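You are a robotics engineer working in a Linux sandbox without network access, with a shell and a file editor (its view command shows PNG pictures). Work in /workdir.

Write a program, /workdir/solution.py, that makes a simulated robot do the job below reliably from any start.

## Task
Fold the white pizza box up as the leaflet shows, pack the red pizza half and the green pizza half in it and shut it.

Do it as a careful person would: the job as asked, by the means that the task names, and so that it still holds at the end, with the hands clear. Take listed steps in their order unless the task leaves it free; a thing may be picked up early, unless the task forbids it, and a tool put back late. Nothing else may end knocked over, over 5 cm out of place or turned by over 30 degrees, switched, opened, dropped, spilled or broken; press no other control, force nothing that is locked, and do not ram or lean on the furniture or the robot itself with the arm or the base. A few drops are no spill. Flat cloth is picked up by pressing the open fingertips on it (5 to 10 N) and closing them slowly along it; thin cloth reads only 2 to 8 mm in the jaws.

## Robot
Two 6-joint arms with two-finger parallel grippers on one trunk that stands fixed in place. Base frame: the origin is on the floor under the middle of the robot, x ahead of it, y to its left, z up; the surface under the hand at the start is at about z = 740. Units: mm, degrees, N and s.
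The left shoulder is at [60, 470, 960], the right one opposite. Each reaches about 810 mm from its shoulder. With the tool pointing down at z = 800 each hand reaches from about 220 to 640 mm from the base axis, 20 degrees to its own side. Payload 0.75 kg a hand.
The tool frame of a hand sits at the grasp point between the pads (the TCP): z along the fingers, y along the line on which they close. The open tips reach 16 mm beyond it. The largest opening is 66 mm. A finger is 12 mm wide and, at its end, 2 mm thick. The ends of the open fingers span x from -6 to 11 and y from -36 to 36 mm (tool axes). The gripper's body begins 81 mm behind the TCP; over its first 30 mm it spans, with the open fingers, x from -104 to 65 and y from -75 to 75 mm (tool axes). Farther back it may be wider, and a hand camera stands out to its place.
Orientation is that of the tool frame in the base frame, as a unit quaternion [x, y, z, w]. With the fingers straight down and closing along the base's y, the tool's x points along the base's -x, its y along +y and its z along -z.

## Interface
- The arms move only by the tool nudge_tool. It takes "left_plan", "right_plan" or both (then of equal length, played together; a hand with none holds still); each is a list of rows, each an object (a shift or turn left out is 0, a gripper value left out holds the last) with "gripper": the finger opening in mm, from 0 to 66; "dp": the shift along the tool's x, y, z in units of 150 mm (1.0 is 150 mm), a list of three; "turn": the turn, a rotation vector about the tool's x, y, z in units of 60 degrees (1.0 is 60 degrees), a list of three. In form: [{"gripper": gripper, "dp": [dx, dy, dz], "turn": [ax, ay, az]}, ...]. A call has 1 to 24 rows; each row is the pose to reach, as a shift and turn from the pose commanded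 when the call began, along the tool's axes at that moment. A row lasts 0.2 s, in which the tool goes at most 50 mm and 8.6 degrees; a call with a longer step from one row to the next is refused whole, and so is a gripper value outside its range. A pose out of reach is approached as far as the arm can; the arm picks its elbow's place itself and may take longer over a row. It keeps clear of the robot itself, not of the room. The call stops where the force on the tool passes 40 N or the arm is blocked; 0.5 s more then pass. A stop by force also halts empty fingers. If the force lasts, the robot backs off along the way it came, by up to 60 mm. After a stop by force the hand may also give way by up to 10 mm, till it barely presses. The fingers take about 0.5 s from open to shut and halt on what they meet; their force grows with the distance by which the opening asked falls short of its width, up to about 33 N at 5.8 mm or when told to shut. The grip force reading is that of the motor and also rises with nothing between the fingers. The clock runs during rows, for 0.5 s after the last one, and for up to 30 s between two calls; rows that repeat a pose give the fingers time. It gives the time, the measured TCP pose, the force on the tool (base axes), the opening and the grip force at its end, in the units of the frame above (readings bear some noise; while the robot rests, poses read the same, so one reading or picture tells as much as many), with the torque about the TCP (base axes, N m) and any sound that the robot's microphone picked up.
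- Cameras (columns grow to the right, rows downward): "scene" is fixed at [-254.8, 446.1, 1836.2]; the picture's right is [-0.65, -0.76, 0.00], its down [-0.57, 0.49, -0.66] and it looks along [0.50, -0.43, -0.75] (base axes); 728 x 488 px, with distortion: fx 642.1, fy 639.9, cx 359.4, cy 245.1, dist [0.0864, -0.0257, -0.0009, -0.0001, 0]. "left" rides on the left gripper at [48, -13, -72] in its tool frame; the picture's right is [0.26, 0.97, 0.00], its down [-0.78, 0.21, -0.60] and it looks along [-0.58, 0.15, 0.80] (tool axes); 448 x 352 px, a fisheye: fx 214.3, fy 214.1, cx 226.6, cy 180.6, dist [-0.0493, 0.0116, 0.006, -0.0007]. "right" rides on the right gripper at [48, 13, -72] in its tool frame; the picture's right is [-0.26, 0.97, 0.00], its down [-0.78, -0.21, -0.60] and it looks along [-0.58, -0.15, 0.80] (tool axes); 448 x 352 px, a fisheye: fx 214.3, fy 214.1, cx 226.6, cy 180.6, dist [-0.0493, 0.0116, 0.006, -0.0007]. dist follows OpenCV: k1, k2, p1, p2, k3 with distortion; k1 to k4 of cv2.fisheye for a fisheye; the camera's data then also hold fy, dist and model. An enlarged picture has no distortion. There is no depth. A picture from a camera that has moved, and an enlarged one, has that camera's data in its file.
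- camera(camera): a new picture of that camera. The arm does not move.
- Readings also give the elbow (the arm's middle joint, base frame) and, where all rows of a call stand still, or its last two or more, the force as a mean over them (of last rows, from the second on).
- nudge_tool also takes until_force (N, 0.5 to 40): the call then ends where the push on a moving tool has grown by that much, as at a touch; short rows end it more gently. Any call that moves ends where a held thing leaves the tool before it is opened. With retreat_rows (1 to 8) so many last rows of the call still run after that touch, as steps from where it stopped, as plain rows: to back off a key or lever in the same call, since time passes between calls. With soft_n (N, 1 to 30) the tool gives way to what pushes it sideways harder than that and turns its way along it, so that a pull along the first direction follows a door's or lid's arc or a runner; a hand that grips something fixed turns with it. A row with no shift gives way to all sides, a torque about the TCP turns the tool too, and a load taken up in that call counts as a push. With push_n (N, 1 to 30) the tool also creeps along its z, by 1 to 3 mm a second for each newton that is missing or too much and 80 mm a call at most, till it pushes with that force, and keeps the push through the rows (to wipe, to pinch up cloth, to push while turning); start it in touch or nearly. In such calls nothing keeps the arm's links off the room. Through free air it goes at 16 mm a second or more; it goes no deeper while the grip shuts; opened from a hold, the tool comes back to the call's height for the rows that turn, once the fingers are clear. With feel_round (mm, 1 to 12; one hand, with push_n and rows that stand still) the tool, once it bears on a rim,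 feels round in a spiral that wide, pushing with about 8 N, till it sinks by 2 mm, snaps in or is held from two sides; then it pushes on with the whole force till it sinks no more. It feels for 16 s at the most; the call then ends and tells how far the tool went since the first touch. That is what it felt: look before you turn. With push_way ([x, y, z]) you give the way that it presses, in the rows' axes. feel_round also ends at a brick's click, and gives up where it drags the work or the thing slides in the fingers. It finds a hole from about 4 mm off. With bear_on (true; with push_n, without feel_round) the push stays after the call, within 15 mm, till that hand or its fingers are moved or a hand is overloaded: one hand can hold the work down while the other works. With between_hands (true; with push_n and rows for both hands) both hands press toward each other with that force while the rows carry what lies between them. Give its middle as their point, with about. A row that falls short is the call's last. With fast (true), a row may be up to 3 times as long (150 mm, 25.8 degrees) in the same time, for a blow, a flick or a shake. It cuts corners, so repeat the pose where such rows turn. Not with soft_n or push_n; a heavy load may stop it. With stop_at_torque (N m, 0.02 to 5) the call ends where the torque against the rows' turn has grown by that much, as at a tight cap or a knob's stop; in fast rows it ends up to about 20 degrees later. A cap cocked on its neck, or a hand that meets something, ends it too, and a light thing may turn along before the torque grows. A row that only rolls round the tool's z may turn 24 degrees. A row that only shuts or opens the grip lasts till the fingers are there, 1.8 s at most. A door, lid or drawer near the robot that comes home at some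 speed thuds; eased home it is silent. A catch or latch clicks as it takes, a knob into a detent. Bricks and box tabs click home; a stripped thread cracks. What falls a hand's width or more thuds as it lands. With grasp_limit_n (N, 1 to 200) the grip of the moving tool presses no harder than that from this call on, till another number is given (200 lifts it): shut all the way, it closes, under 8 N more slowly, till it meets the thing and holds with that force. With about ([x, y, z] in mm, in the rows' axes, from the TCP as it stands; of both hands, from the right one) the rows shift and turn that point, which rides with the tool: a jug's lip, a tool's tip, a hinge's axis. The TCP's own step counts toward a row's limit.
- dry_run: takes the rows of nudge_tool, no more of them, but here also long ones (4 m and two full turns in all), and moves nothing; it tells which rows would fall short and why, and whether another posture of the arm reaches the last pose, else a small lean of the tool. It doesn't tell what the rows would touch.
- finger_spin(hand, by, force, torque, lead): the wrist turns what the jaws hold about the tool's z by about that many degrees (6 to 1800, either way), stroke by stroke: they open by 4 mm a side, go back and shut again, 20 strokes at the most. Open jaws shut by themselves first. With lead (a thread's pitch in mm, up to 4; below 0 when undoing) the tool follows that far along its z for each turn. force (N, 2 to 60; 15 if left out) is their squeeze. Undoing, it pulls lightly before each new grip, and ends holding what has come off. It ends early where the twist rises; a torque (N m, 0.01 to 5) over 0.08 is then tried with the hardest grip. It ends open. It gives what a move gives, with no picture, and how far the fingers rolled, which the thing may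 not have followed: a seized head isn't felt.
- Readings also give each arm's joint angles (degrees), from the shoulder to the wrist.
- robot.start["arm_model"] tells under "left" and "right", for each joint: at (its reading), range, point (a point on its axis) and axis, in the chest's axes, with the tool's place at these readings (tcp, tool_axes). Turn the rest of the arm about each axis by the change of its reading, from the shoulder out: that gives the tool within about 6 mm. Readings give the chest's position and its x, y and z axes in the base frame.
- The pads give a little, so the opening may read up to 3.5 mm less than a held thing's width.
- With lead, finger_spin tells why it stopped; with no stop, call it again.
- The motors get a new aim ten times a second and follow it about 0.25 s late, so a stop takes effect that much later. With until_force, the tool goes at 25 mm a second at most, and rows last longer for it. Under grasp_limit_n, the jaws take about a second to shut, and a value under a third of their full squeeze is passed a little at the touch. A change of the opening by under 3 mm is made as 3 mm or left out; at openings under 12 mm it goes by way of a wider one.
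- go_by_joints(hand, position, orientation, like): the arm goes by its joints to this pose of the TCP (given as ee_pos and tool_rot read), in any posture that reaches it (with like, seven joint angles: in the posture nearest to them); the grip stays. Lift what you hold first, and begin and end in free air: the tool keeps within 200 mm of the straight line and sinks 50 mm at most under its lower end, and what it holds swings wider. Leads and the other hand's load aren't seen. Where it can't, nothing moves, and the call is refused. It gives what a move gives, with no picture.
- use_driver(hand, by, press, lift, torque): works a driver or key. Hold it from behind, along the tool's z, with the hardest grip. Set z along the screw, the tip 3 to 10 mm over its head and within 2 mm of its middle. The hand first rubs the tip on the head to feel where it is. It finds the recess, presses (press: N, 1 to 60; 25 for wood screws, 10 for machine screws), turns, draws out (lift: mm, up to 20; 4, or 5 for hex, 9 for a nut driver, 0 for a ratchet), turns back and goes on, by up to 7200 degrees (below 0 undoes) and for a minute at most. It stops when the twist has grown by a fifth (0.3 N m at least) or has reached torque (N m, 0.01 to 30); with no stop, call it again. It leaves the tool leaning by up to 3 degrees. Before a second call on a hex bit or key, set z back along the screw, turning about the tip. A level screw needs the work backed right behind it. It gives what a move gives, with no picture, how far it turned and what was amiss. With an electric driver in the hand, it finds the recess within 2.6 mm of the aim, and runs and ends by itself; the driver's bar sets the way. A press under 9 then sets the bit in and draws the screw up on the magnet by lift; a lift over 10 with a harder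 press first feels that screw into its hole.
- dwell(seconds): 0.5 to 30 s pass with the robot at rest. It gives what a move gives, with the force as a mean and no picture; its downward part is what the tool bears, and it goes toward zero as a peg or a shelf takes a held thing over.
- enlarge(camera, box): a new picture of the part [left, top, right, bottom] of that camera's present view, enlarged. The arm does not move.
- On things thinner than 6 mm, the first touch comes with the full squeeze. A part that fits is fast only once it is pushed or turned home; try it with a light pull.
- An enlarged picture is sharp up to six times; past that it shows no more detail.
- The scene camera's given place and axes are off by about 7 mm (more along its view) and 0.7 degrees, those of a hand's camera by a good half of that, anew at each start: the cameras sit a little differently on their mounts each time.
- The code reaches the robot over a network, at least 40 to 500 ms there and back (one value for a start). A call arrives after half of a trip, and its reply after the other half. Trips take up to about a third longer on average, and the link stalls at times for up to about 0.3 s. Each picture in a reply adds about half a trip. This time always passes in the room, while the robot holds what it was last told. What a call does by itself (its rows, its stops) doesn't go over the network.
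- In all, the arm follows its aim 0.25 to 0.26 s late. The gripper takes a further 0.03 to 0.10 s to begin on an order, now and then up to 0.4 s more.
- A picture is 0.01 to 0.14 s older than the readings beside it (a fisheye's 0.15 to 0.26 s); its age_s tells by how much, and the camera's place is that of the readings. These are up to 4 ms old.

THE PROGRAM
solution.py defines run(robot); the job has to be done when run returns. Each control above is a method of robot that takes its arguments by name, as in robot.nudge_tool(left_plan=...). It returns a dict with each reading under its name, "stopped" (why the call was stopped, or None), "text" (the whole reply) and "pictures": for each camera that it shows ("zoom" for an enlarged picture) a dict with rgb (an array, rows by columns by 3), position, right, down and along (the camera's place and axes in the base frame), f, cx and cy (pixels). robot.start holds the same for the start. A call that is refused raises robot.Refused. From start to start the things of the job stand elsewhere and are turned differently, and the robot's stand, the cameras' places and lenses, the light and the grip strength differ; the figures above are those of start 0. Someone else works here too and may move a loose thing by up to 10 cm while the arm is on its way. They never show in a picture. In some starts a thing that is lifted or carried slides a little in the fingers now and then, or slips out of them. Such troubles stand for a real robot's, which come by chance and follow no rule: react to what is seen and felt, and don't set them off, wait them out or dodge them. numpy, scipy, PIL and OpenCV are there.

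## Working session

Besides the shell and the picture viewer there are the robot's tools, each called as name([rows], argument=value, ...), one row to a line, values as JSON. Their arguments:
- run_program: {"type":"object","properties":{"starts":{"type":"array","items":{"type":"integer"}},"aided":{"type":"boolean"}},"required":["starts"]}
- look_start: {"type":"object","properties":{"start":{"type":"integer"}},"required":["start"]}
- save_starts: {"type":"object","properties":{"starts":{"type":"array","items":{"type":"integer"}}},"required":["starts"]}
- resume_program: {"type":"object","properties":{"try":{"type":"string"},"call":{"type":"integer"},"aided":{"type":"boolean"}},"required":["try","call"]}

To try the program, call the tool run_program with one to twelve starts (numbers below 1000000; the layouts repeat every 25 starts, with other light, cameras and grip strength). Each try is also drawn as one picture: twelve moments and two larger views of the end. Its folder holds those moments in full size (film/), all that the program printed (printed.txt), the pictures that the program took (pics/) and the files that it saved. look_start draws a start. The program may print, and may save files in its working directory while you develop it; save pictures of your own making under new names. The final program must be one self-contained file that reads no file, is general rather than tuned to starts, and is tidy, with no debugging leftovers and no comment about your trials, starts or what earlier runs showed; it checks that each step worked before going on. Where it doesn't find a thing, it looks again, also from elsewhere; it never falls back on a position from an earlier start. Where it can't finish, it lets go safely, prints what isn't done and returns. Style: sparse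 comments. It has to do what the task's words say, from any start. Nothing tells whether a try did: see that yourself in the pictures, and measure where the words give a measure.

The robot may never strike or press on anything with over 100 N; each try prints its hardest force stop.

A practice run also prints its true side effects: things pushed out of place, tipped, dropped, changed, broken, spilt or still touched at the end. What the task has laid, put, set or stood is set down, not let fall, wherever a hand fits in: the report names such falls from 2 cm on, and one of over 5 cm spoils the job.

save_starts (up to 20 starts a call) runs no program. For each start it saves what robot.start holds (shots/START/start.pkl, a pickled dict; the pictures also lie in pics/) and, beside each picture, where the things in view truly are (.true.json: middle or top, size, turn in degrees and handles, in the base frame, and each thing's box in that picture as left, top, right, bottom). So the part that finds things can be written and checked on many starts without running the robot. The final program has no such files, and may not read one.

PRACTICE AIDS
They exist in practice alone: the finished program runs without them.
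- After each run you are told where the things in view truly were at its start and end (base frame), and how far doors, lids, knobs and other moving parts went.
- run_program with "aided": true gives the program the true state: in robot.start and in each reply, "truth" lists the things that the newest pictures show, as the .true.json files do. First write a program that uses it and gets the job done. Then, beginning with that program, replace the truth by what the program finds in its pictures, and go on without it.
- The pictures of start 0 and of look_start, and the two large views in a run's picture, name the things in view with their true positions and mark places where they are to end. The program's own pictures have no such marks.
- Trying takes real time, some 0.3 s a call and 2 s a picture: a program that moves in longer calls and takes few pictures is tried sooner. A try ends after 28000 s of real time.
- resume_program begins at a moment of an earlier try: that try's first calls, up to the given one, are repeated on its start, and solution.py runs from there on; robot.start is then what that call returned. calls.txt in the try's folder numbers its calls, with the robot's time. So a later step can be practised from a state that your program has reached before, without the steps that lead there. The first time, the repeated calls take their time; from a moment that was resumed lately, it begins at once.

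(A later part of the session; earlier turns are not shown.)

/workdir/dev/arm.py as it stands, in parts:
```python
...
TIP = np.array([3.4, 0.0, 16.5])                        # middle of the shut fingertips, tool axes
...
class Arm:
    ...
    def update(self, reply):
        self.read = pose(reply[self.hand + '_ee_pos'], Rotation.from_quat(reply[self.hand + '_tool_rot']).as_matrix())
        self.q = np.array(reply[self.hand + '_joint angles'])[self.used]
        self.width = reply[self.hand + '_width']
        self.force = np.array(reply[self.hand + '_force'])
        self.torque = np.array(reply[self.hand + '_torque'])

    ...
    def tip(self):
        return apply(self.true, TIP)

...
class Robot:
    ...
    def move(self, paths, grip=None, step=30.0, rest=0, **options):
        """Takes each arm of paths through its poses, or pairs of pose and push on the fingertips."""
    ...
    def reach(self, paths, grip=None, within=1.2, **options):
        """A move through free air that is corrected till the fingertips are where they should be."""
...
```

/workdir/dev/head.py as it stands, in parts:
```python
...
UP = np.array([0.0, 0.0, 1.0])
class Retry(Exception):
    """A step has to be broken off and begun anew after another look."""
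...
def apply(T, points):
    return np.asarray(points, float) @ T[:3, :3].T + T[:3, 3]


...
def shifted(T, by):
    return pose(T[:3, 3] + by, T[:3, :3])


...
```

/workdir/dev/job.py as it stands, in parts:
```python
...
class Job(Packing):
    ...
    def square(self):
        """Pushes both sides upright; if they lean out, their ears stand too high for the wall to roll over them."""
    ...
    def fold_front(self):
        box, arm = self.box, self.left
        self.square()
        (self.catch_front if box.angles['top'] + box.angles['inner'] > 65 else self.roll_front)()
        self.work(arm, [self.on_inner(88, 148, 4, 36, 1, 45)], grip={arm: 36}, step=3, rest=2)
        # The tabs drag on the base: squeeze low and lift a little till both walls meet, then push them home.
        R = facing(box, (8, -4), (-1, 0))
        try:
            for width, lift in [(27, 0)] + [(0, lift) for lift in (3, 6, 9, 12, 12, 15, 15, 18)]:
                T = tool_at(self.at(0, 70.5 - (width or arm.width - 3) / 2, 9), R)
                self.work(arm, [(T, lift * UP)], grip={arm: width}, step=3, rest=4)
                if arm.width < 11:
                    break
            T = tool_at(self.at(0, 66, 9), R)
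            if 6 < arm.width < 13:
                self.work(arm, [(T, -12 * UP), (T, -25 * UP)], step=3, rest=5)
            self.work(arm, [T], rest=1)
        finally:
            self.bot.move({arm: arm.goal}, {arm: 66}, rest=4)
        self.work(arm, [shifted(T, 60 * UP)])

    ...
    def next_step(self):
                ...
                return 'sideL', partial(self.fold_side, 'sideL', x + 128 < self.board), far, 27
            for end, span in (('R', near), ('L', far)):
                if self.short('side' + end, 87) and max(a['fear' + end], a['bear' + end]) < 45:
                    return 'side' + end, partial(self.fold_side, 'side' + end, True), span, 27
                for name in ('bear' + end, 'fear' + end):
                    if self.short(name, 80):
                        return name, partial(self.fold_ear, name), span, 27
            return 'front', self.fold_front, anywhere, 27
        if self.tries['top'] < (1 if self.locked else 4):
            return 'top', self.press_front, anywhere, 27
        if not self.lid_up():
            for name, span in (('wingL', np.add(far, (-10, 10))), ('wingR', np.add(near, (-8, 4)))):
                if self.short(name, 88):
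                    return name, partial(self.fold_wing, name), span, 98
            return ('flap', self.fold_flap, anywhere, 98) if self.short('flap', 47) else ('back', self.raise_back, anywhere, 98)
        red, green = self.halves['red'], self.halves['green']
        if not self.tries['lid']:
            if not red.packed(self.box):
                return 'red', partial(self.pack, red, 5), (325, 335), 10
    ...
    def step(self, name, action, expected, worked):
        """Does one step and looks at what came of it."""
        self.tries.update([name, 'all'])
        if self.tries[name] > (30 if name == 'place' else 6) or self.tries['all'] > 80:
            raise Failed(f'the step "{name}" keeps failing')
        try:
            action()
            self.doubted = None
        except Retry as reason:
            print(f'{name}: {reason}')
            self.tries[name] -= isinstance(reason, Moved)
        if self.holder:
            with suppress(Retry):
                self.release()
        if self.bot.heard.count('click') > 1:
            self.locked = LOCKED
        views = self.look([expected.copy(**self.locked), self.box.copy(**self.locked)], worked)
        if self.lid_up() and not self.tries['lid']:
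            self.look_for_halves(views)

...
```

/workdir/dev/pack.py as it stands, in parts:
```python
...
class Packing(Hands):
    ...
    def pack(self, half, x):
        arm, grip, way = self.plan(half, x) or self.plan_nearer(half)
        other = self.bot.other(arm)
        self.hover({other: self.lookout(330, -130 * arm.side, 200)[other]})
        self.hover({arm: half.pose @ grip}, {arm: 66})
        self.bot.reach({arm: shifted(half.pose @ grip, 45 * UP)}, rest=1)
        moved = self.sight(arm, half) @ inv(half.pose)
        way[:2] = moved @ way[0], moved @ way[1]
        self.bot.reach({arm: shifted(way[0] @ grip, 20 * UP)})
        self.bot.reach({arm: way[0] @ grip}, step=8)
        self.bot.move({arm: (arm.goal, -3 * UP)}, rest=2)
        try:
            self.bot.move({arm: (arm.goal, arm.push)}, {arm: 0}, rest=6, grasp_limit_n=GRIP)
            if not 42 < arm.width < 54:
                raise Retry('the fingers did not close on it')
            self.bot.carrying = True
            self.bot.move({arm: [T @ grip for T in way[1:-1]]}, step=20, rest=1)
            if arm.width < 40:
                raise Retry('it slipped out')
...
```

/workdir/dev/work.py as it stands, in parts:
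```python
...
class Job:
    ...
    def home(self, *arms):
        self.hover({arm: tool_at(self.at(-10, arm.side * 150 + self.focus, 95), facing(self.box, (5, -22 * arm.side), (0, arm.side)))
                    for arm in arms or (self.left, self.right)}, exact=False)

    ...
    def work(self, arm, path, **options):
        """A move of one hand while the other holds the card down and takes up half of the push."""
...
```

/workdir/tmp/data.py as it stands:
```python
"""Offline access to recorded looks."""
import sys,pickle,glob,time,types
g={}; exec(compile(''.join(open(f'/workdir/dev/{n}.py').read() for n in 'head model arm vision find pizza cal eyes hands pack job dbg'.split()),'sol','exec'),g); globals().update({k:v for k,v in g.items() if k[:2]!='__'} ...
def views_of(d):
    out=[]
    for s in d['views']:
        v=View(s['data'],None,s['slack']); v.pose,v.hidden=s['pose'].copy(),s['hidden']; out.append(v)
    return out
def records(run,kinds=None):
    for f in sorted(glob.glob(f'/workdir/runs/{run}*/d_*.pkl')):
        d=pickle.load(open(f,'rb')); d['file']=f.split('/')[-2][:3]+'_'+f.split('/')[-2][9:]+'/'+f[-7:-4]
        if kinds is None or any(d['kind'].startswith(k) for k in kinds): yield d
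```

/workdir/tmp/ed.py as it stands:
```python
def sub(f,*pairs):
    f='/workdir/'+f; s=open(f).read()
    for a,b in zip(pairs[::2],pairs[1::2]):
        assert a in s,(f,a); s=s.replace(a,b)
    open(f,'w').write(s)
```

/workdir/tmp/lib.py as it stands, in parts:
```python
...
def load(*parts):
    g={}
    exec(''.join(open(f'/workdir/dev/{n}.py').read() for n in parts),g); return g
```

```bash
cd /workdir && python3 tmp/log.py 075_start310 340-475 -r | grep -v "withdraw\|hover\|hand_view\|pin:\|square" | cut -c1-150 | head -70
```

```text
340 release:1148   | l tip -4 68 66 err -4 2 -3 P 0 0 0 F -2 3 -4 w66 || 5 -1 
348 press_front:1527 | l tip 1 63 57 err -0 1 -1 P 0 0 0 F -1 0 3 w0 || 1 -1 
349 press_front:1527 | l tip -1 64 57 err -2 2 -1 P 0 0 0 F -5 8 2 w0 || 1 -1 
350 press_front:1527 | l tip -1 62 58 err -1 -0 -0 P 0 0 0 F -7 8 2 w0 || 1 -1 
351 press_front:1527 | l tip 0 61 58 err -0 -1 0 P 0 0 0 F -4 5 1 w0 || 1 -1 
352 press_front:1528 | l tip 0 61 49 err -0 -1 1 P 0 0 -24 F -3 3 31 w0 || 1 -1 
353 press_front:1529 | l tip 2 60 50 err 2 -2 2 P 0 0 0 F 2 -3 -4 w0 || 2 -2 
379 catch_front:1496
380 catch_front:1496 | l tip 0 44 55 err 0 2 -1 P 0 0 0 F -6 8 3 w66 || 4 -3 top=55 inner=64 front=83
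381 catch_front:1498 | l tip 1 47 52 err 1 0 -1 P 0 0 0 F 4 -3 -0 w56 || 4 -3 front=85
382 catch_front:1498 | l tip 2 50 51 err 2 -1 -0 P 0 0 0 F 4 -4 -4 w48 || 4 -3 front=87
383 catch_front:1498 | l tip 2 53 38 err 2 1 -1 P 0 0 0 F -5 8 4 w42 || 4 -3 front=81
384 catch_front:1498 | l tip 3 53 27 err 3 1 2 P 0 0 0 F -4 8 3 w38 || 4 -3 inner=68 top=62
385 fold_front:1504 | l tip -1 53 9 err -1 -2 0 P -0 1 -1 F -4 6 3 w35 || 4 -3 inner=80 front=86 top=66
386 fold_front:1510 | l tip -1 55 8 err -1 -2 -1 P 0 0 0 F 4 -5 0 w27 || 4 -2 inner=92 top=62
387 fold_front:1510 | l tip 0 64 7 err 0 5 -2 P 0 0 3 F 2 -3 0 w9 || 4 -2 front=90 inner=110 top=70
388 fold_front:1515 | l tip 1 63 6 err 1 -3 -3 P 0 0 -25 F -0 -2 28 w9 || 4 -2 inner=108 top=72
389 fold_front:1516 | l tip -0 64 7 err -0 -2 -2 P 0 0 0 F 4 -6 0 w9 || 4 -2 
390 fold_front:1518 | l tip 0 65 7 err 0 -1 -2 P 0 0 0 F 2 -3 -4 w66 || 4 -2 inner=103 top=76
391 fold_front:1519 | l tip 3 65 67 err 3 -1 -2 P 0 0 0 F 0 0 -5 w66 || 4 -2 
392 release:1148   | l tip 2 64 68 err 2 -2 -1 P 0 0 0 F 6 -7 -3 w66 || 4 -1 
417 catch_front:1496 heard: click, click
418 catch_front:1496 | l tip -0 42 56 err -0 1 0 P 0 0 0 F -6 5 3 w66 || 1 0 top=81 inner=98
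419 catch_front:1498 | l tip 1 48 52 err 1 1 -1 P 0 0 0 F 4 -5 -1 w56 || 1 0 
420 catch_front:1498 | l tip 1 51 50 err 1 0 -1 P 0 0 0 F 7 -5 -4 w47 || 1 0 
421 catch_front:1498 | l tip -1 52 39 err -1 0 -0 P 0 0 0 F -6 7 1 w41 || 1 0 
422 catch_front:1498 | l tip -0 52 25 err -0 0 -0 P 0 0 0 F -5 6 2 w38 || 1 0 
423 fold_front:1504 | l tip 0 57 9 err 0 1 0 P -0 1 -1 F -5 8 2 w35 || 1 0 
424 fold_front:1510 | l tip -1 58 8 err -1 1 -1 P 0 0 0 F 7 -7 -4 w27 || 1 0 
425 fold_front:1510 | l tip 1 64 8 err 1 6 -1 P 0 0 3 F 6 -6 -0 w9 || 2 -1 
426 fold_front:1515 | l tip 1 64 7 err 1 -2 -2 P 0 0 -25 F 1 -2 26 w9 || 2 -1 
427 fold_front:1516 | l tip 1 65 8 err 1 -1 -1 P 0 0 0 F 3 -4 0 w9 || 2 0 
428 fold_front:1518 | l tip 1 67 7 err 1 1 -2 P 0 0 0 F 6 -6 -4 w66 || 2 0 
429 fold_front:1519 | l tip -0 67 67 err -0 1 -2 P 0 0 0 F 0 -0 -5 w66 || 2 0 
430 release:1148   | l tip -1 66 67 err -1 0 -2 P 0 0 0 F 1 0 -4 w66 || 2 0 
437 carry:1263     | l tip -0 65 68 err -0 -0 1 P 0 0 0 F -4 6 2 w30 || 1 0 
439 carry:1265     | l tip -1 67 23 err -1 1 1 P 0 0 0 F 1 -1 2 w30 || 1 0 
440 carry:1265     | l tip -1 66 21 err -1 1 -1 P 0 0 0 F -5 7 2 w30 || 1 0 
441 carry:1265     | l tip -1 66 20 err -1 0 -2 P 0 0 0 F 7 -7 -4 w30 || 1 0 
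442 carry:1265     | l tip -0 66 20 err -0 1 -2 P 0 0 0 F 2 -3 -5 w30 || 1 0 
443 carry:1266     | l tip 0 67 21 err 0 1 -1 P 0 0 0 F 1 1 0 w9 || 1 1 
444 carry:1268     | l tip -3 134 20 err 2 -1 -2 P 0 0 0 F 5 -7 -0 w9 || -3 68 
445 carry:1268     | l tip -4 135 21 err 1 0 -1 P 0 0 0 F 7 -5 1 w9 || -4 69 
446 carry:1268     | l tip -5 134 22 err 0 -1 0 P 0 0 0 F 5 -6 -5 w9 || -4 68 
447 carry:1270     | l tip -5 134 22 err -0 -1 0 P 0 0 0 F 5 -7 -4 w30 || -4 68 
464 lift_edge:1172 || 2 -1 
465 lift_edge:1173 | l tip -38 -173 5 err -0 1 -1 P 8 -0 -20 F -9 1 15 w0 || 2 -0 
466 lift_edge:1181 | l tip -38 -173 5 err -0 1 -1 P 8 0 -20 F -10 8 24 w0 || 2 -0 wingL=19
467 lift_edge:1181 | l tip -38 -173 5 err -0 1 -1 P 8 0 -20 F -8 5 26 w0 || 2 -1 wingL=29
468 lift_edge:1181 | l tip -38 -173 5 err -0 1 -1 P 8 0 -20 F -11 12 26 w0 || 2 -1 wingL=40
469 lift_edge:1188 | l tip -38 -173 5 err -0 1 -1 P 0 0 -20 F -4 6 26 w0 || 2 -1 wingL=16
470 turn_up:1202   || 2 -1 
471 turn_up:1202   || 2 -1 
472 turn_up:1202   || 2 -1 
473 turn_up:1202   || 2 -1 
474 turn_up:1204   | l tip -38 -173 5 err -0 1 -1 P 7 0 -20 F -8 4 17 w0 || 2 -1 
475 turn_up:1205   | l tip -38 -173 5 err -0 1 -1 P 2 0 -20 F 1 -0 24 w0 || 2 -1 wingL=68
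```

```bash
cd /workdir && cat tmp/show2.py | head -30; python3 tmp/show2.py 075_start323/53 075_start323/55 075_start310/35 075_start310/36
```

```text
import sys; sys.path.insert(0,'/workdir/tmp')
from data import *
ims=[]
for a in sys.argv[1:]:
    run,n=a.split('/')
    for d in records(run):
        if int(d['file'][-3:])==int(n):
            for v in views_of(d):
                im=overlay(v,Box(*d['before']['box']),None,2); cv2.putText(im,a+d['kind'],(5,15),0,.6,(0,255,255),1); ims.append(im)
while len(ims)%2: ims.append(ims[0]*0)
cv2.imwrite('/workdir/tmp/m.png',np.vstack([np.hstack(ims[i:i+2]) for i in range(0,len(ims),2)]))
```

View /workdir/tmp/m.png

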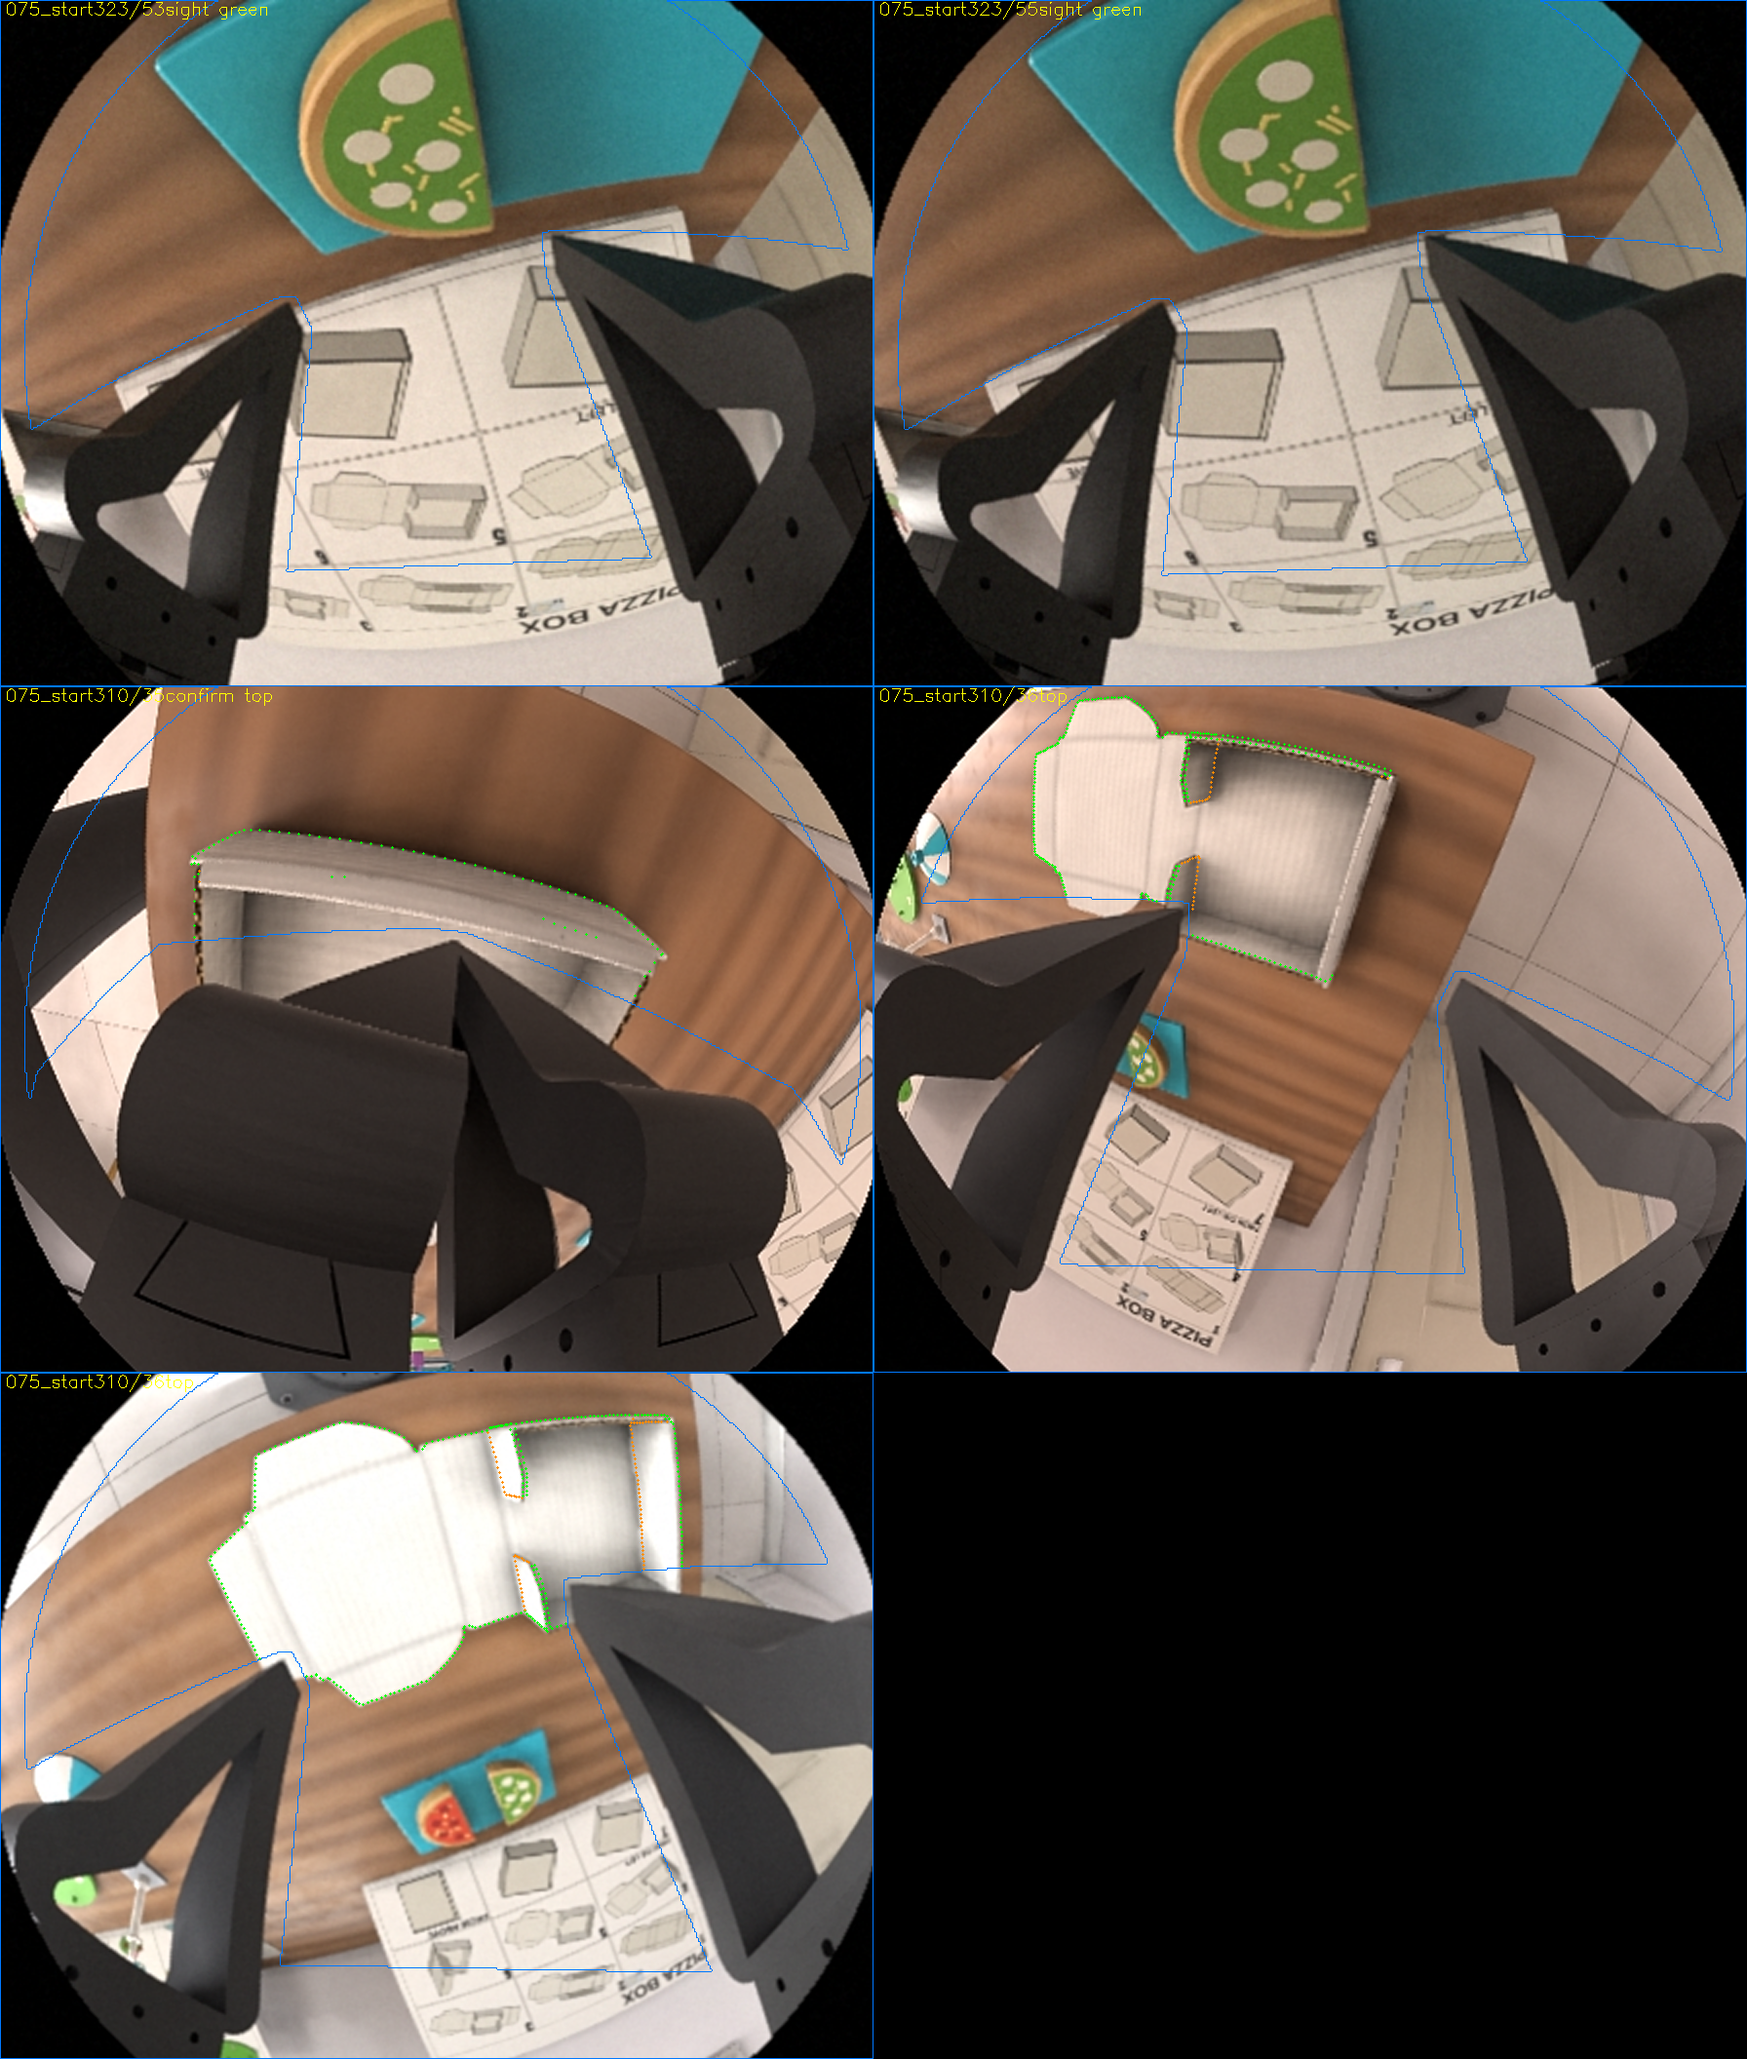

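```bash
cd /workdir && cat > tmp/t_grip.py <<'E'
import sys,pickle,glob,numpy as np
np.set_printoptions(precision=0,suppress=True,linewidth=250)
for run in sys.argv[1:]:
  for f in sorted(glob.glob(f'/workdir/runs/{run}*/log.pkl')):
    L=[e for e in pickle.load(open(f,'rb')) if e['name']=='nudge_tool' and e['now'] in('red','green') and 'arms' in e and e['where'].startswith('pack')]
    for k in range(1,len(L)-1):
        a,b,c=L[k-1:k+2]
        h=list(b['arms'])[0]
        if h not in a['arms']: continue
        A,B=a['arms'][h],b['arms'][h]
        if A['width']>60 and B['width']<58 and 'halves' in a and 'halves' in b:
            n=b['now']; H0,H1=a['halves'][n],b['halves'][n]
            d=(H1[:3,3]-H0[:3,3])@H0[:3,:3]; t=(B['tip']-A['tip'])@H0[:3,:3]; e=(A['tip']-A['goal'])@H0[:3,:3]
            yaw=np.degrees(np.arctan2(H1[1,0],H1[0,0])-np.arctan2(H0[1,0],H0[0,0]))
            print(f.split('/')[-2],b['n'],n[0],h[0],'lean %.0f'%np.degrees(np.arccos(-A['true'][2,2])),'half moved',d,'%.0f'%yaw,'hand err',e,'rel',(B['tip']-H1[:3,3])@H1[:3,:3],'w%.1f'%B['width'],'SLIP' if 'left the tool' in c['text'] else '')
E
python3 tmp/t_grip.py 074 075
```

```text
074_start208 517 r r lean 46 half moved [ 1. -4. -0.] 8 hand err [ 0. -0.  1.] rel [-2.  2.  4.] w48.9 
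074_start208 545 r r lean 31 half moved [-1. -1. -0.] 0 hand err [-1. -1.  1.] rel [-1. -4.  4.] w49.7 
074_start208 596 g r lean 19 half moved [1. 1. 0.] 0 hand err [-0. -0. -2.] rel [ 1. -1.  4.] w49.4 SLIP
074_start208 622 g r lean 18 half moved [0. 0. 0.] 0 hand err [ 1. -1. -3.] rel [ 1. -1.  3.] w49.4 
075_start300 462 r r lean 43 half moved [-0. -1. -0.] 0 hand err [ 2. -1.  1.] rel [ 2. -6.  5.] w49.1 
075_start300 494 r r lean 19 half moved [-1. -3. -0.] 0 hand err [-1.  0.  1.] rel [ 2. -4.  4.] w49.5 
075_start300 546 g r lean 13 half moved [ 2. -1. -0.] 0 hand err [ 1. -0. -3.] rel [-3.  1.  3.] w49.5 
075_start304 505 r l lean 42 half moved [ 3. -2. -0.] -2 hand err [-1. -1.  1.] rel [-0. -5.  4.] w49.0 
075_start304 538 r l lean 22 half moved [ 4. -1. -0.] -1 hand err [-0. -1.  2.] rel [ 1. -3.  3.] w49.9 
075_start304 590 g r lean 36 half moved [ 2. -0.  0.] 0 hand err [-0. -0. -3.] rel [-3.  1.  3.] w48.8 
075_start304 623 g r lean 22 half moved [ 1.  2. -0.] -1 hand err [ 0.  0. -4.] rel [-4. -0.  5.] w49.4 
075_start310 615 r r lean 25 half moved [ 1. -0. -0.] -2 hand err [0. 0. 1.] rel [-1.  3.  4.] w49.8 SLIP
075_start310 644 r r lean 22 half moved [0. 0. 0.] -1 hand err [0. 1. 0.] rel [-0.  1.  3.] w49.7 
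075_start310 698 g r lean 42 half moved [-1.  0. -0.] 0 hand err [ 1.  0. -1.] rel [1. 1. 3.] w49.0 
075_start310 732 g r lean 27 half moved [-2.  0. -0.] -1 hand err [-1. -0. -1.] rel [1. 1. 4.] w49.7 
075_start312 494 r l lean 11 half moved [ 3. -0. -0.] 0 hand err [-0. -1. -0.] rel [-1.  1.  3.] w49.6 
075_start312 543 g l lean 44 half moved [ 1.  1. -0.] -1 hand err [ 1.  0. -1.] rel [-0. -1.  5.] w48.8 
075_start312 578 g l lean 22 half moved [-1.  2.  1.] 0 hand err [-1. -0. -3.] rel [ 0. -2.  5.] w49.2 
075_start319 543 r l lean 19 half moved [2. 1. 0.] 1 hand err [ 0. -1. -0.] rel [-4. -2.  5.] w49.7 SLIP
075_start319 588 r l lean 16 half moved [2. 1. 0.] 0 hand err [ 0. -1. -0.] rel [-5. -2.  4.] w49.9 SLIP
075_start319 617 r l lean 8 half moved [1. 1. 0.] 1 hand err [-0. -1.  1.] rel [-4. -4.  4.] w50.4 
075_start319 691 g r lean 6 half moved [-0.  1. -0.] 0 hand err [ 2. -1. -4.] rel [-3. -3.  6.] w49.4 
075_start323 471 r l lean 25 half moved [ 2. -1. -0.] 0 hand err [-0.  0. -0.] rel [ 0. -3.  5.] w49.6 
075_start323 552 g r lean 38 half moved [1. 1. 3.] 1 hand err [ 1. -0. -2.] rel [-5.  0.  2.] w49.0 
075_start323 585 g r lean 19 half moved [-1.  2. -0.] 1 hand err [-1. -1. -3.] rel [-4. -1.  2.] w49.3 
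```

```bash
cd /workdir && python3 tmp/t_grip.py 05 06 070 071 072 073 2>&1 | cut -c1-130 | tail -30; python3 - <<'E'
import pickle,numpy as np
np.set_printoptions(precision=0,suppress=True)
for run,ns in (('075_start319',(543,544,588,589)),('075_start310',(615,616))):
    L=pickle.load(open(f'/workdir/runs/{run}/log.pkl','rb'))
    for e in L:
        if e['n'] in ns:
            print(e['n'],[l for l in e['text'].split('\n') if 'finger_force' in l or 'width' in l or 'clock' in l or 'heard' in l],e['halves']['red'][:3,3],[a['tip'] for a in e['arms'].values()])
E
```

```text
066_start206 453 r r lean 8 half moved [ 2. -1.  0.] 0 hand err [-0.  0.  0.] rel [-2.  1.  2.] w49.7 
066_start206 495 g r lean 16 half moved [ 2. -1. -0.] 0 hand err [-0.  0. -1.] rel [ 2. -2.  5.] w49.3 
067_start203 543 r l lean 11 half moved [0. 0. 0.] 0 hand err [ 1. -0.  1.] rel [2. 2. 3.] w49.7 
067_start203 594 g l lean 32 half moved [-1.  1.  2.] 2 hand err [ 0.  0. -1.] rel [-3. -9.  5.] w49.0 SLIP
067_start203 621 g l lean 16 half moved [-2. -1. -0.] 1 hand err [1. 1. 0.] rel [-1.  0.  4.] w50.6 
067_start210 546 r r lean 24 half moved [ 1. -1.  0.] 0 hand err [0. 0. 1.] rel [-1.  3.  4.] w49.9 
067_start210 596 g r lean 31 half moved [-0. -2.  2.] -5 hand err [ 0. -1.  1.] rel [-1. 19.  4.] w46.7 
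067_start213 477 r l lean 6 half moved [ 0. -2.  0.] 0 hand err [-1.  1.  1.] rel [-3. -1.  4.] w49.6 
067_start213 532 g l lean 14 half moved [0. 0. 0.] 0 hand err [2. 1. 2.] rel [3. 1. 4.] w49.6 
068_start201 454 r l lean 16 half moved [0. 0. 0.] 0 hand err [-1.  0.  1.] rel [-1. -2.  4.] w49.8 
068_start201 509 g l lean 33 half moved [ 0. -0.  1.] 1 hand err [-1.  1.  0.] rel [ 1. -7.  7.] w48.9 
068_start202 509 r r lean 8 half moved [-1.  0.  0.] 0 hand err [ 0. -0.  0.] rel [-3.  0.  3.] w49.8 
068_start202 557 g r lean 22 half moved [ 1. -2.  1.] 1 hand err [ 1. -0. -1.] rel [ 2. -1.  7.] w49.4 
068_start207 435 r r lean 8 half moved [ 0.  1. -0.] -1 hand err [ 0. -0. -0.] rel [-1. -1.  4.] w49.6 
068_start207 487 g r lean 25 half moved [ 1. -0. -0.] -1 hand err [ 1. -1.  1.] rel [ 0. -2.  8.] w49.3 
068_start208 515 r r lean 40 half moved [-16. -46.  -0.] -41 hand err [ 0. -1.  1.] rel [-28.  51.   5.] w0.0 
543 ['clock: 863.2', 'left_width: 49.7', 'left_finger_force: 18.2', 'right_width: 66.0', 'right_finger_force: 0.0'] [548.  30. 748.] [array([549.,  26., 753.])]
544 ['clock: 866.3', 'left_width: 0.0', 'left_finger_force: 26.2', 'right_width: 66.0', 'right_finger_force: 0.1'] [540.  32. 748.] [array([499.,  23., 797.])]
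588 ['clock: 927.6', 'left_width: 49.9', 'left_finger_force: 17.6', 'right_width: 66.0', 'right_finger_force: 0.1'] [541.  34. 748.] [array([542.,  29., 752.])]
589 ['clock: 931.0', 'left_width: 8.9', 'left_finger_force: 0.0', 'right_width: 66.0', 'right_finger_force: 0.0'] [479.  28. 747.] [array([457.,  20., 797.])]
615 ['clock: 1012.6', 'left_width: 65.7', 'left_finger_force: 0.0', 'right_width: 49.8', 'right_finger_force: 18.8'] [ 656. -166.  748.] [array([ 658., -166.,  752.])]
616 ['clock: 1015.7', 'left_width: 65.7', 'left_finger_force: 0.0', 'right_width: 0.0', 'right_finger_force: 4.6'] [ 650. -161.  748.] [array([ 616., -137.,  796.])]
```

```bash
cd /workdir && cat > tmp/t_sides.py <<'E'
import pickle,numpy as np,sys,glob
for run in sys.argv[1:]:
  for f in sorted(glob.glob(f'/workdir/runs/{run}*/log.pkl')):
    L=pickle.load(open(f,'rb')); A={}; last=None; print(f.split('/')[-2],end=': ')
    for e in L:
        if 'truth' in e: A.update(e['truth'][1])
        if e['now'] in('front','top') and e['name']=='nudge_tool' and e['where'].split(':')[0] in('square','fold_front','press_front','catch_front'):
            s=(round(A['sideL'],1),round(A['sideR'],1),round(A['top']/6))
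            if last is None or max(abs(s[0]-last[0]),abs(s[1]-last[1]))>.45 or s[2]!=last[2]: print(f"{e['where'][0]}{e['n']} {s[0]}/{s[1]} t{A['top']:.0f}",end='; '); last=s
    print()
E
python3 tmp/t_sides.py 075
```

```text
075_start300: s217 88.6/86.9 t0; s220 92.0/92.0 t0; f254 91.6/91.7 t99; f257 91.7/91.7 t87; f258 91.7/91.7 t71; f259 91.7/91.7 t81; p278 91.6/91.7 t91; 
075_start304: s271 85.9/86.7 t0; s273 92.0/92.0 t0; f303 91.7/91.7 t99; f306 91.6/91.7 t90; f307 91.6/91.7 t80; f308 91.6/91.7 t71; f309 91.6/91.7 t80; p326 91.6/91.7 t91; 
075_start310: s290 85.8/86.3 t0; s291 92.0/92.0 t0; f326 91.6/91.7 t99; f329 91.7/91.6 t89; f330 91.7/91.6 t82; f331 91.7/91.6 t81; f335 91.7/91.6 t72; c379 91.9/91.9 t55; c384 91.9/91.9 t62; f385 91.9/91.9 t66; f386 91.9/91.9 t62; f387 91.9/91.9 t70; f390 91.7/91.7 t76; c417 91.7/91.7 t81; 
075_start312: s242 84.9/86.5 t0; s244 92.0/92.0 t0; f279 91.6/91.7 t98; f282 91.6/91.7 t81; f283 91.6/91.7 t71; f284 91.6/91.7 t78; p301 91.6/91.7 t91; 
075_start319: s287 85.4/85.6 t0; s288 92.0/92.0 t0; f324 91.7/91.7 t99; f327 91.7/91.7 t83; f328 91.7/91.7 t71; f329 91.7/91.7 t76; p345 91.7/91.7 t90; 
075_start323: s222 85.3/86.6 t0; s224 92.0/92.0 t0; f261 91.6/91.7 t98; f264 91.6/91.7 t88; f265 91.5/91.7 t71; f267 91.6/91.7 t76; p298 90.9/91.7 t80; p299 90.9/91.7 t90; 
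```

```bash
cd /workdir && python3 - <<'E'
import sys; sys.path.insert(0,'tmp')
from ed import sub
sub('dev/job.py',"""                self.work(arm, [(T, -12 * UP), (T, -25 * UP)], step=3, rest=5)
            self.work(arm, [T], rest=1)
        finally:
            self.bot.move({arm: arm.goal}, {arm: 66}, rest=4)""","""                # With a light grip the fingers slide down the walls and take the tabs along into their slots.
                self.work(arm, [T], rest=3, grasp_limit_n=10)
                self.work(arm, [(T, -12 * UP), (shifted(T, -5 * UP), -22 * UP)], step=3, rest=5)
            self.work(arm, [arm.goal], rest=1)
        finally:
            self.bot.move({arm: arm.goal}, {arm: 66}, rest=4, grasp_limit_n=200)""",
"till both walls meet, then push them home.","till both walls meet.",
"""        self.square()
""","""        self.tries['top'] = 0
        self.square()
""",
"""        if self.tries['top'] < (1 if self.locked else 4):
            return 'top', self.press_front, anywhere, 27
""","""        if self.tries['top'] < (1 if self.locked else 3):
            return 'top', self.press_front, anywhere, 27
        if not self.locked and self.tries['front'] < 4:
            return 'front', self.fold_front, anywhere, 27
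""",
"(30 if name == 'place' else 6)","{'place': 30, 'red': 10, 'green': 10}.get(name, 6)")
sub('dev/pack.py',"""        self.bot.reach({arm: shifted(way[0] @ grip, 20 * UP)})
        self.bot.reach({arm: way[0] @ grip}, step=8)
""","""        self.bot.reach({arm: shifted(way[0] @ grip, 22 * UP)})
        self.bot.move({arm: way[0] @ grip}, step=6)
        if arm.tip[2] > apply(arm.goal, TIP)[2] + 10:
            raise Retry('a finger came down on it')
        self.bot.reach({arm: arm.goal})
""")
E
./mk @075_start310/30 @075_start319/30 "STOP='top'"
```

```text
075_start310 call 286 clock 473.1 [['286', '473.4', 's', 'camera']]
075_start319 call 283 clock 459.1 [['283', '459.2', 's', 'camera']]
```

resume_program(try="075_start310", call=286, aided=true)

```text
start 310: the program ran to its end; ended at 1140 s after 379 calls; force stops 2, the hardest at 40 N; side effects: none; picture: runs/076_start310/film.png
truly, at the start (base frame, mm): white pizza box middle [440.0, -41.0, 741.0], turned -168.0 degrees; red pizza half middle [654.0, -171.0, 756.0], turned -86.0 degrees; white pizza box inside top [441.0, -43.0, 743.0], turned -168.0 degrees; green pizza half middle [648.0, -81.0, 756.0], turned 94.0 degrees; white pizza box inner wall middle [410.0, 99.0, 741.0], turned to 0.0 degrees (shut 90.0, open 0.0); white pizza box right front ear middle [324.0, 30.0, 741.0], turned to -0.0 degrees (shut 90.0, open 0.0); white pizza box wall top middle [416.0, 74.0, 741.0], turned to -0.0 degrees (shut 90.0, open 0.0); white pizza box front wall middle [421.0, 48.0, 741.0], turned to -0.0 degrees (shut 90.0, open 0.0); white pizza box right side middle [343.0, -62.0, 741.0], turned to -0.0 degrees (shut 90.0, open 0.0); white pizza box left front ear middle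 [517.0, 72.0, 741.0], turned to -0.0 degrees (shut 90.0, open 0.0); white pizza box left side middle [537.0, -20.0, 741.0], turned to -0.0 degrees (shut 90.0, open 0.0); white pizza box right back ear middle [363.0, -151.0, 741.0], turned to 0.0 degrees (shut 90.0, open 0.0); white pizza box back wall middle [460.0, -131.0, 741.0], turned to -0.0 degrees (shut 90.0, open 0.0); parasol canopy middle [448.0, -535.0, 760.0], turned -90.0 degrees; white pizza box left back ear middle [556.0, -110.0, 741.0], turned to 0.0 degrees (shut 90.0, open 0.0); parasol pole middle [593.0, -560.0, 806.0], turned -90.0 degrees
truly, at the end (base frame, mm): white pizza box middle [376.0, -43.0, 741.0], turned 179.0 degrees; red pizza half middle [654.0, -171.0, 756.0], turned -86.0 degrees; white pizza box inside top [376.0, -44.0, 743.0], turned 179.0 degrees; green pizza half middle [648.0, -81.0, 756.0], turned 94.0 degrees; white pizza box inner wall middle [377.0, 30.0, 789.0], turned to 59.9 degrees (shut 90.0, open 0.0); white pizza box wall top middle [378.0, 53.0, 781.0], turned to 53.2 degrees (shut 90.0, open 0.0); white pizza box right back ear middle [324.0, -107.0, 764.0], turned to 90.7 degrees (shut 90.0, open 0.0); white pizza box right front ear middle [330.0, 22.0, 764.0], turned to 93.8 degrees (shut 90.0, open 0.0); white pizza box front wall middle [378.0, 40.0, 760.0], turned to 52.7 degrees (shut 90.0, open 0.0); white pizza box lid middle [372.0, -220.0, 757.0], turned to -0.4 degrees (shut 90.0, open 0.0); white pizza box right lid wing middle [283.0, -221.0, 758.0], turned to 0.3 degrees (shut 90.0, open 0.0); white pizza box left back ear middle [426.0, -110.0, 764.0], turned to 88.3 degrees (shut 90.0, open 0.0); white pizza box back wall middle [374.0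, -134.0, 745.0], turned to 8.4 degrees (shut 90.0, open 0.0); white pizza box right side middle [300.0, -41.0, 764.0], turned to 90.9 degrees (shut 90.0, open 0.0); white pizza box left front ear middle [426.0, 22.0, 764.0], turned to 90.3 degrees (shut 90.0, open 0.0); white pizza box lid flap middle [371.0, -301.0, 769.0], turned to 0.4 degrees (shut 90.0, open 0.0)
truly, parts that move: white pizza box inner wall turns from 90 (shut) to 0 (open) degrees: 0 at the start, 0 to 108.9 on the way, 59.9 at the end; white pizza box right front ear turns from 90 (shut) to 0 (open) degrees: -0 at the start, -64.4 to 160.3 on the way, 93.8 at the end; white pizza box wall top turns from 90 (shut) to 0 (open) degrees: -0 at the start, -0 to 98.4 on the way, 53.2 at the end; white pizza box front wall turns from 90 (shut) to 0 (open) degrees: -0 at the start, -0 to 91.2 on the way, 52.7 at the end; white pizza box right side turns from 90 (shut) to 0 (open) degrees: -0 at the start, -0 to 156.3 on the way, 90.9 at the end; white pizza box left front ear turns from 90 (shut) to 0 (open) degrees: -0 at the start, -74.4 to 154.4 on the way, 90.3 at the end; white pizza box left side turns from 90 (shut) to 0 (open) degrees: -0 at the start, -0 to 159.4 on the way, 89.2 at the end; white pizza box right back ear turns from 90 (shut) to 0 (open) degrees: 0 at the start, -64.4 to 156.5 on the way, 90.7 at the end
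rR:91>11; 50 fearR top=45 inner=72 back=8 =96 [  4. -62.   1.]  !top:55>45 inner:64>72 fearL:90>68; 52 place   !top:55>44 inner:64>73 fearL:90>68; fearL: the box has moved
55 fearL =56  !top:55>43 inner:64>74 fearL:90>56; 58 fearL =91 [ -0. -63.  -1.]  !top:53>42 inner:60>70; place: the left hand does not reach [454. -39. 831.]
59 place  [ 15. -66.  -1.]  !top:53>43 inner:60>69; place: the left hand does not reach [453. -39. 831.]
60 place  [ 15. -66.  -1.]  !top:53>44 inner:60>68; place: the left hand does not reach [453. -39. 831.]
61 place  [ 15. -66.  -1.]  !top:53>45; place: the left hand does not reach [453. -39. 831.]
62 place  [ 15. -66.  -1.]  !top:53>46; place: the left hand does not reach [453. -39. 831.]
63 place  [ 15. -66.  -1.] ; place: the left hand does not reach [453. -39. 831.]
64 place  [ 15. -66.  -1.] ; place: the left hand does not reach [453. -39. 831.]
65 place  [ 15. -66.  -1.] ; place: the left hand does not reach [453. -39. 831.]
66 place  [ 15. -66.  -1.] ; place: the left hand does not reach [453. -39. 831.]
67 place  [ 15. -66.  -1.] ; place: the left hand does not reach [453. -39. 831.]
68 place  [ 15. -66.  -1.] ; place: the left hand does not reach [453. -39. 831.]
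69 place  [ 15. -66.  -1.] ; place: the left hand does not reach [453. -40. 831.]
70 place  [ 15. -67.  -1.] ; place: the left hand does not reach [453. -40. 831.]
71 place  [ 15. -66.  -1.] ; place: the left hand does not reach [453. -39. 831.]
72 place  [ 15. -66.  -1.] ; place: the left hand does not reach [453. -39. 831.]
73 place  [ 15. -66.  -1.] ; place: the left hand does not reach [453. -39. 831.]
74 place  [ 15. -66.  -1.] ; place: the left hand does not reach [453. -39. 831.]
75 place  [ 15. -66.  -1.] ; place: the left hand does not reach [453. -39. 831.]
76 place  [ 15. -67.  -1.] ; place: the left hand does not reach [453. -39. 831.]
77 place  [ 15. -67.  -1.] ; place: the left hand does not reach [453. -40. 831.]
78 place  [ 15. -67.  -1.] ; place: the left hand does not reach [453. -40. 831.]
79 place  [ 15. -66.  -1.] ; place: the left hand does not reach [453. -39. 831.]
80 place  [ 15. -66.  -1.] ; place: the left hand does not reach [452. -39. 831.]
81 place  [ 15. -66.  -1.] ; place: the left hand does not reach [453. -39. 831.]
82 place  [ 15. -67.  -1.] ; 83 place  [ 15. -67.  -1.] ; Giving up: the step "place" keeps failing.
Not done: folding the box, clicking the tabs home, packing the red half, packing the green half, shutting the box.
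```

resume_program(try="075_start319", call=283, aided=true)

```text
start 319: the program ran to its end; ended at 626 s after 104 calls; force stops 0; side effects: none; picture: runs/077_start319/film.png
truly, at the start (base frame, mm): white pizza box middle [299.0, 118.0, 741.0], turned -170.0 degrees; red pizza half middle [545.0, 37.0, 756.0], turned 78.0 degrees; white pizza box inside top [299.0, 117.0, 743.0], turned -170.0 degrees; green pizza half middle [526.0, -51.0, 756.0], turned -102.0 degrees; white pizza box left front ear middle [380.0, 228.0, 741.0], turned to -0.0 degrees (shut 90.0, open 0.0); white pizza box front wall middle [283.0, 209.0, 741.0], turned to -0.0 degrees (shut 90.0, open 0.0); white pizza box left side middle [396.0, 136.0, 741.0], turned to -0.0 degrees (shut 90.0, open 0.0); white pizza box wall top middle [278.0, 234.0, 741.0], turned to -0.0 degrees (shut 90.0, open 0.0); white pizza box inner wall middle [274.0, 259.0, 741.0], turned to -0.0 degrees (shut 90.0, open 0.0); white pizza box right lid wing middle [243.0, -75.0, 741.0], turned to 0.0 degrees (shut 90.0, open 0.0); white pizza box lid middle [330.0, -57.0, 741.0], turned to -0.0 degrees (shut 90.0, open 0.0); white pizza box lid flap middle [344.0, -138.0, 741.0], turned to 0.0 degrees (shut 90.0, open 0.0); white pizza box right back ear middle [217.0, 11.0, 741.0], turned to 0.0 degrees (shut 90.0, open 0.0); white pizza box back wall middle [315.0, 28.0, 741.0], turned to -0.0 degrees (shut 90.0, open 0.0); white pizza box left back ear middle [412.0, 46.0, 741.0], turned to 0.0 degrees (shut 90.0, open 0.0); white pizza box left lid wing middle [418.0, -44.0, 741.0], turned to 0.0 degrees (shut 90.0, open 0.0)
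truly, at the end (base frame, mm): white pizza box middle [334.0, 23.0, 742.0], turned -180.0 degrees; red pizza half middle [545.0, 37.0, 756.0], turned 78.0 degrees; white pizza box inside top [334.0, 21.0, 743.0], turned -180.0 degrees; green pizza half middle [526.0, -51.0, 756.0], turned -102.0 degrees; white pizza box wall top middle [334.0, 89.0, 787.0], turned to 89.9 degrees (shut 90.0, open 0.0); white pizza box front wall middle [334.0, 92.0, 764.0], turned to 89.4 degrees (shut 90.0, open 0.0); white pizza box inner wall middle [334.0, 85.0, 764.0], turned to 89.2 degrees (shut 90.0, open 0.0); white pizza box right side middle [259.0, 23.0, 764.0], turned to 91.7 degrees (shut 90.0, open 0.0); white pizza box lid middle [335.0, -155.0, 742.0], turned to -0.0 degrees (shut 90.0, open 0.0); white pizza box right lid wing middle [246.0, -158.0, 742.0], turned to 0.1 degrees (shut 90.0, open 0.0); white pizza box right back ear middle [284.0, -42.0, 763.0], turned to 91.3 degrees (shut 90.0, open 0.0); white pizza box back wall middle [335.0, -69.0, 742.0], turned to 0.0 degrees (shut 90.0, open 0.0); white pizza box lid flap middle [335.0, -237.0, 742.0], turned to 0.0 degrees (shut 90.0, open 0.0); white pizza box left back ear middle [385.0, -45.0, 763.0], turned to 84.5 degrees (shut 90.0, open 0.0); white pizza box left side middle [410.0, 23.0, 764.0], turned to 91.7 degrees (shut 90.0, open 0.0); white pizza box left lid wing middle [424.0, -158.0, 742.0], turned to 0.1 degrees (shut 90.0, open 0.0)
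truly, parts that move: white pizza box left front ear turns from 90 (shut) to 0 (open) degrees: -0 at the start, -75.7 to 154.2 on the way, 89.6 at the end; white pizza box front wall turns from 90 (shut) to 0 (open) degrees: -0 at the start, -0 to 90.6 on the way, 89.4 at the end; white pizza box left side turns from 90 (shut) to 0 (open) degrees: -0 at the start, -0 to 159.8 on the way, 91.7 at the end; white pizza box wall top turns from 90 (shut) to 0 (open) degrees: -0 at the start, -0 to 99.2 on the way, 89.9 at the end; white pizza box inner wall turns from 90 (shut) to 0 (open) degrees: -0 at the start, -1.1 to 109.1 on the way, 89.2 at the end; white pizza box right lid wing turns from 90 (shut) to 0 (open) degrees: 0 at the start, 0 to 0.1 on the way, 0.1 at the end; white pizza box lid turns from 90 (shut) to 0 (open) degrees: -0 at the start, -0.1 to 0.2 on the way, -0 at the end; white pizza box lid flap turns from 90 (shut) to 0 (open) degrees: 0 at the start, 0 to 0 on the way, 0 at the end
resume 30 459.1 459.2
front: the edge did not come up
34 front =3 [ 2. -7. -1.] c0  !front:0>3;    stop 356 fold_front:1508 row 3 (left hand): the held thing left the tool; the co
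38 front =90 top=90 inner=90 c2  !top:80>90 inner:99>90; 40 top =90 c2 ;
```

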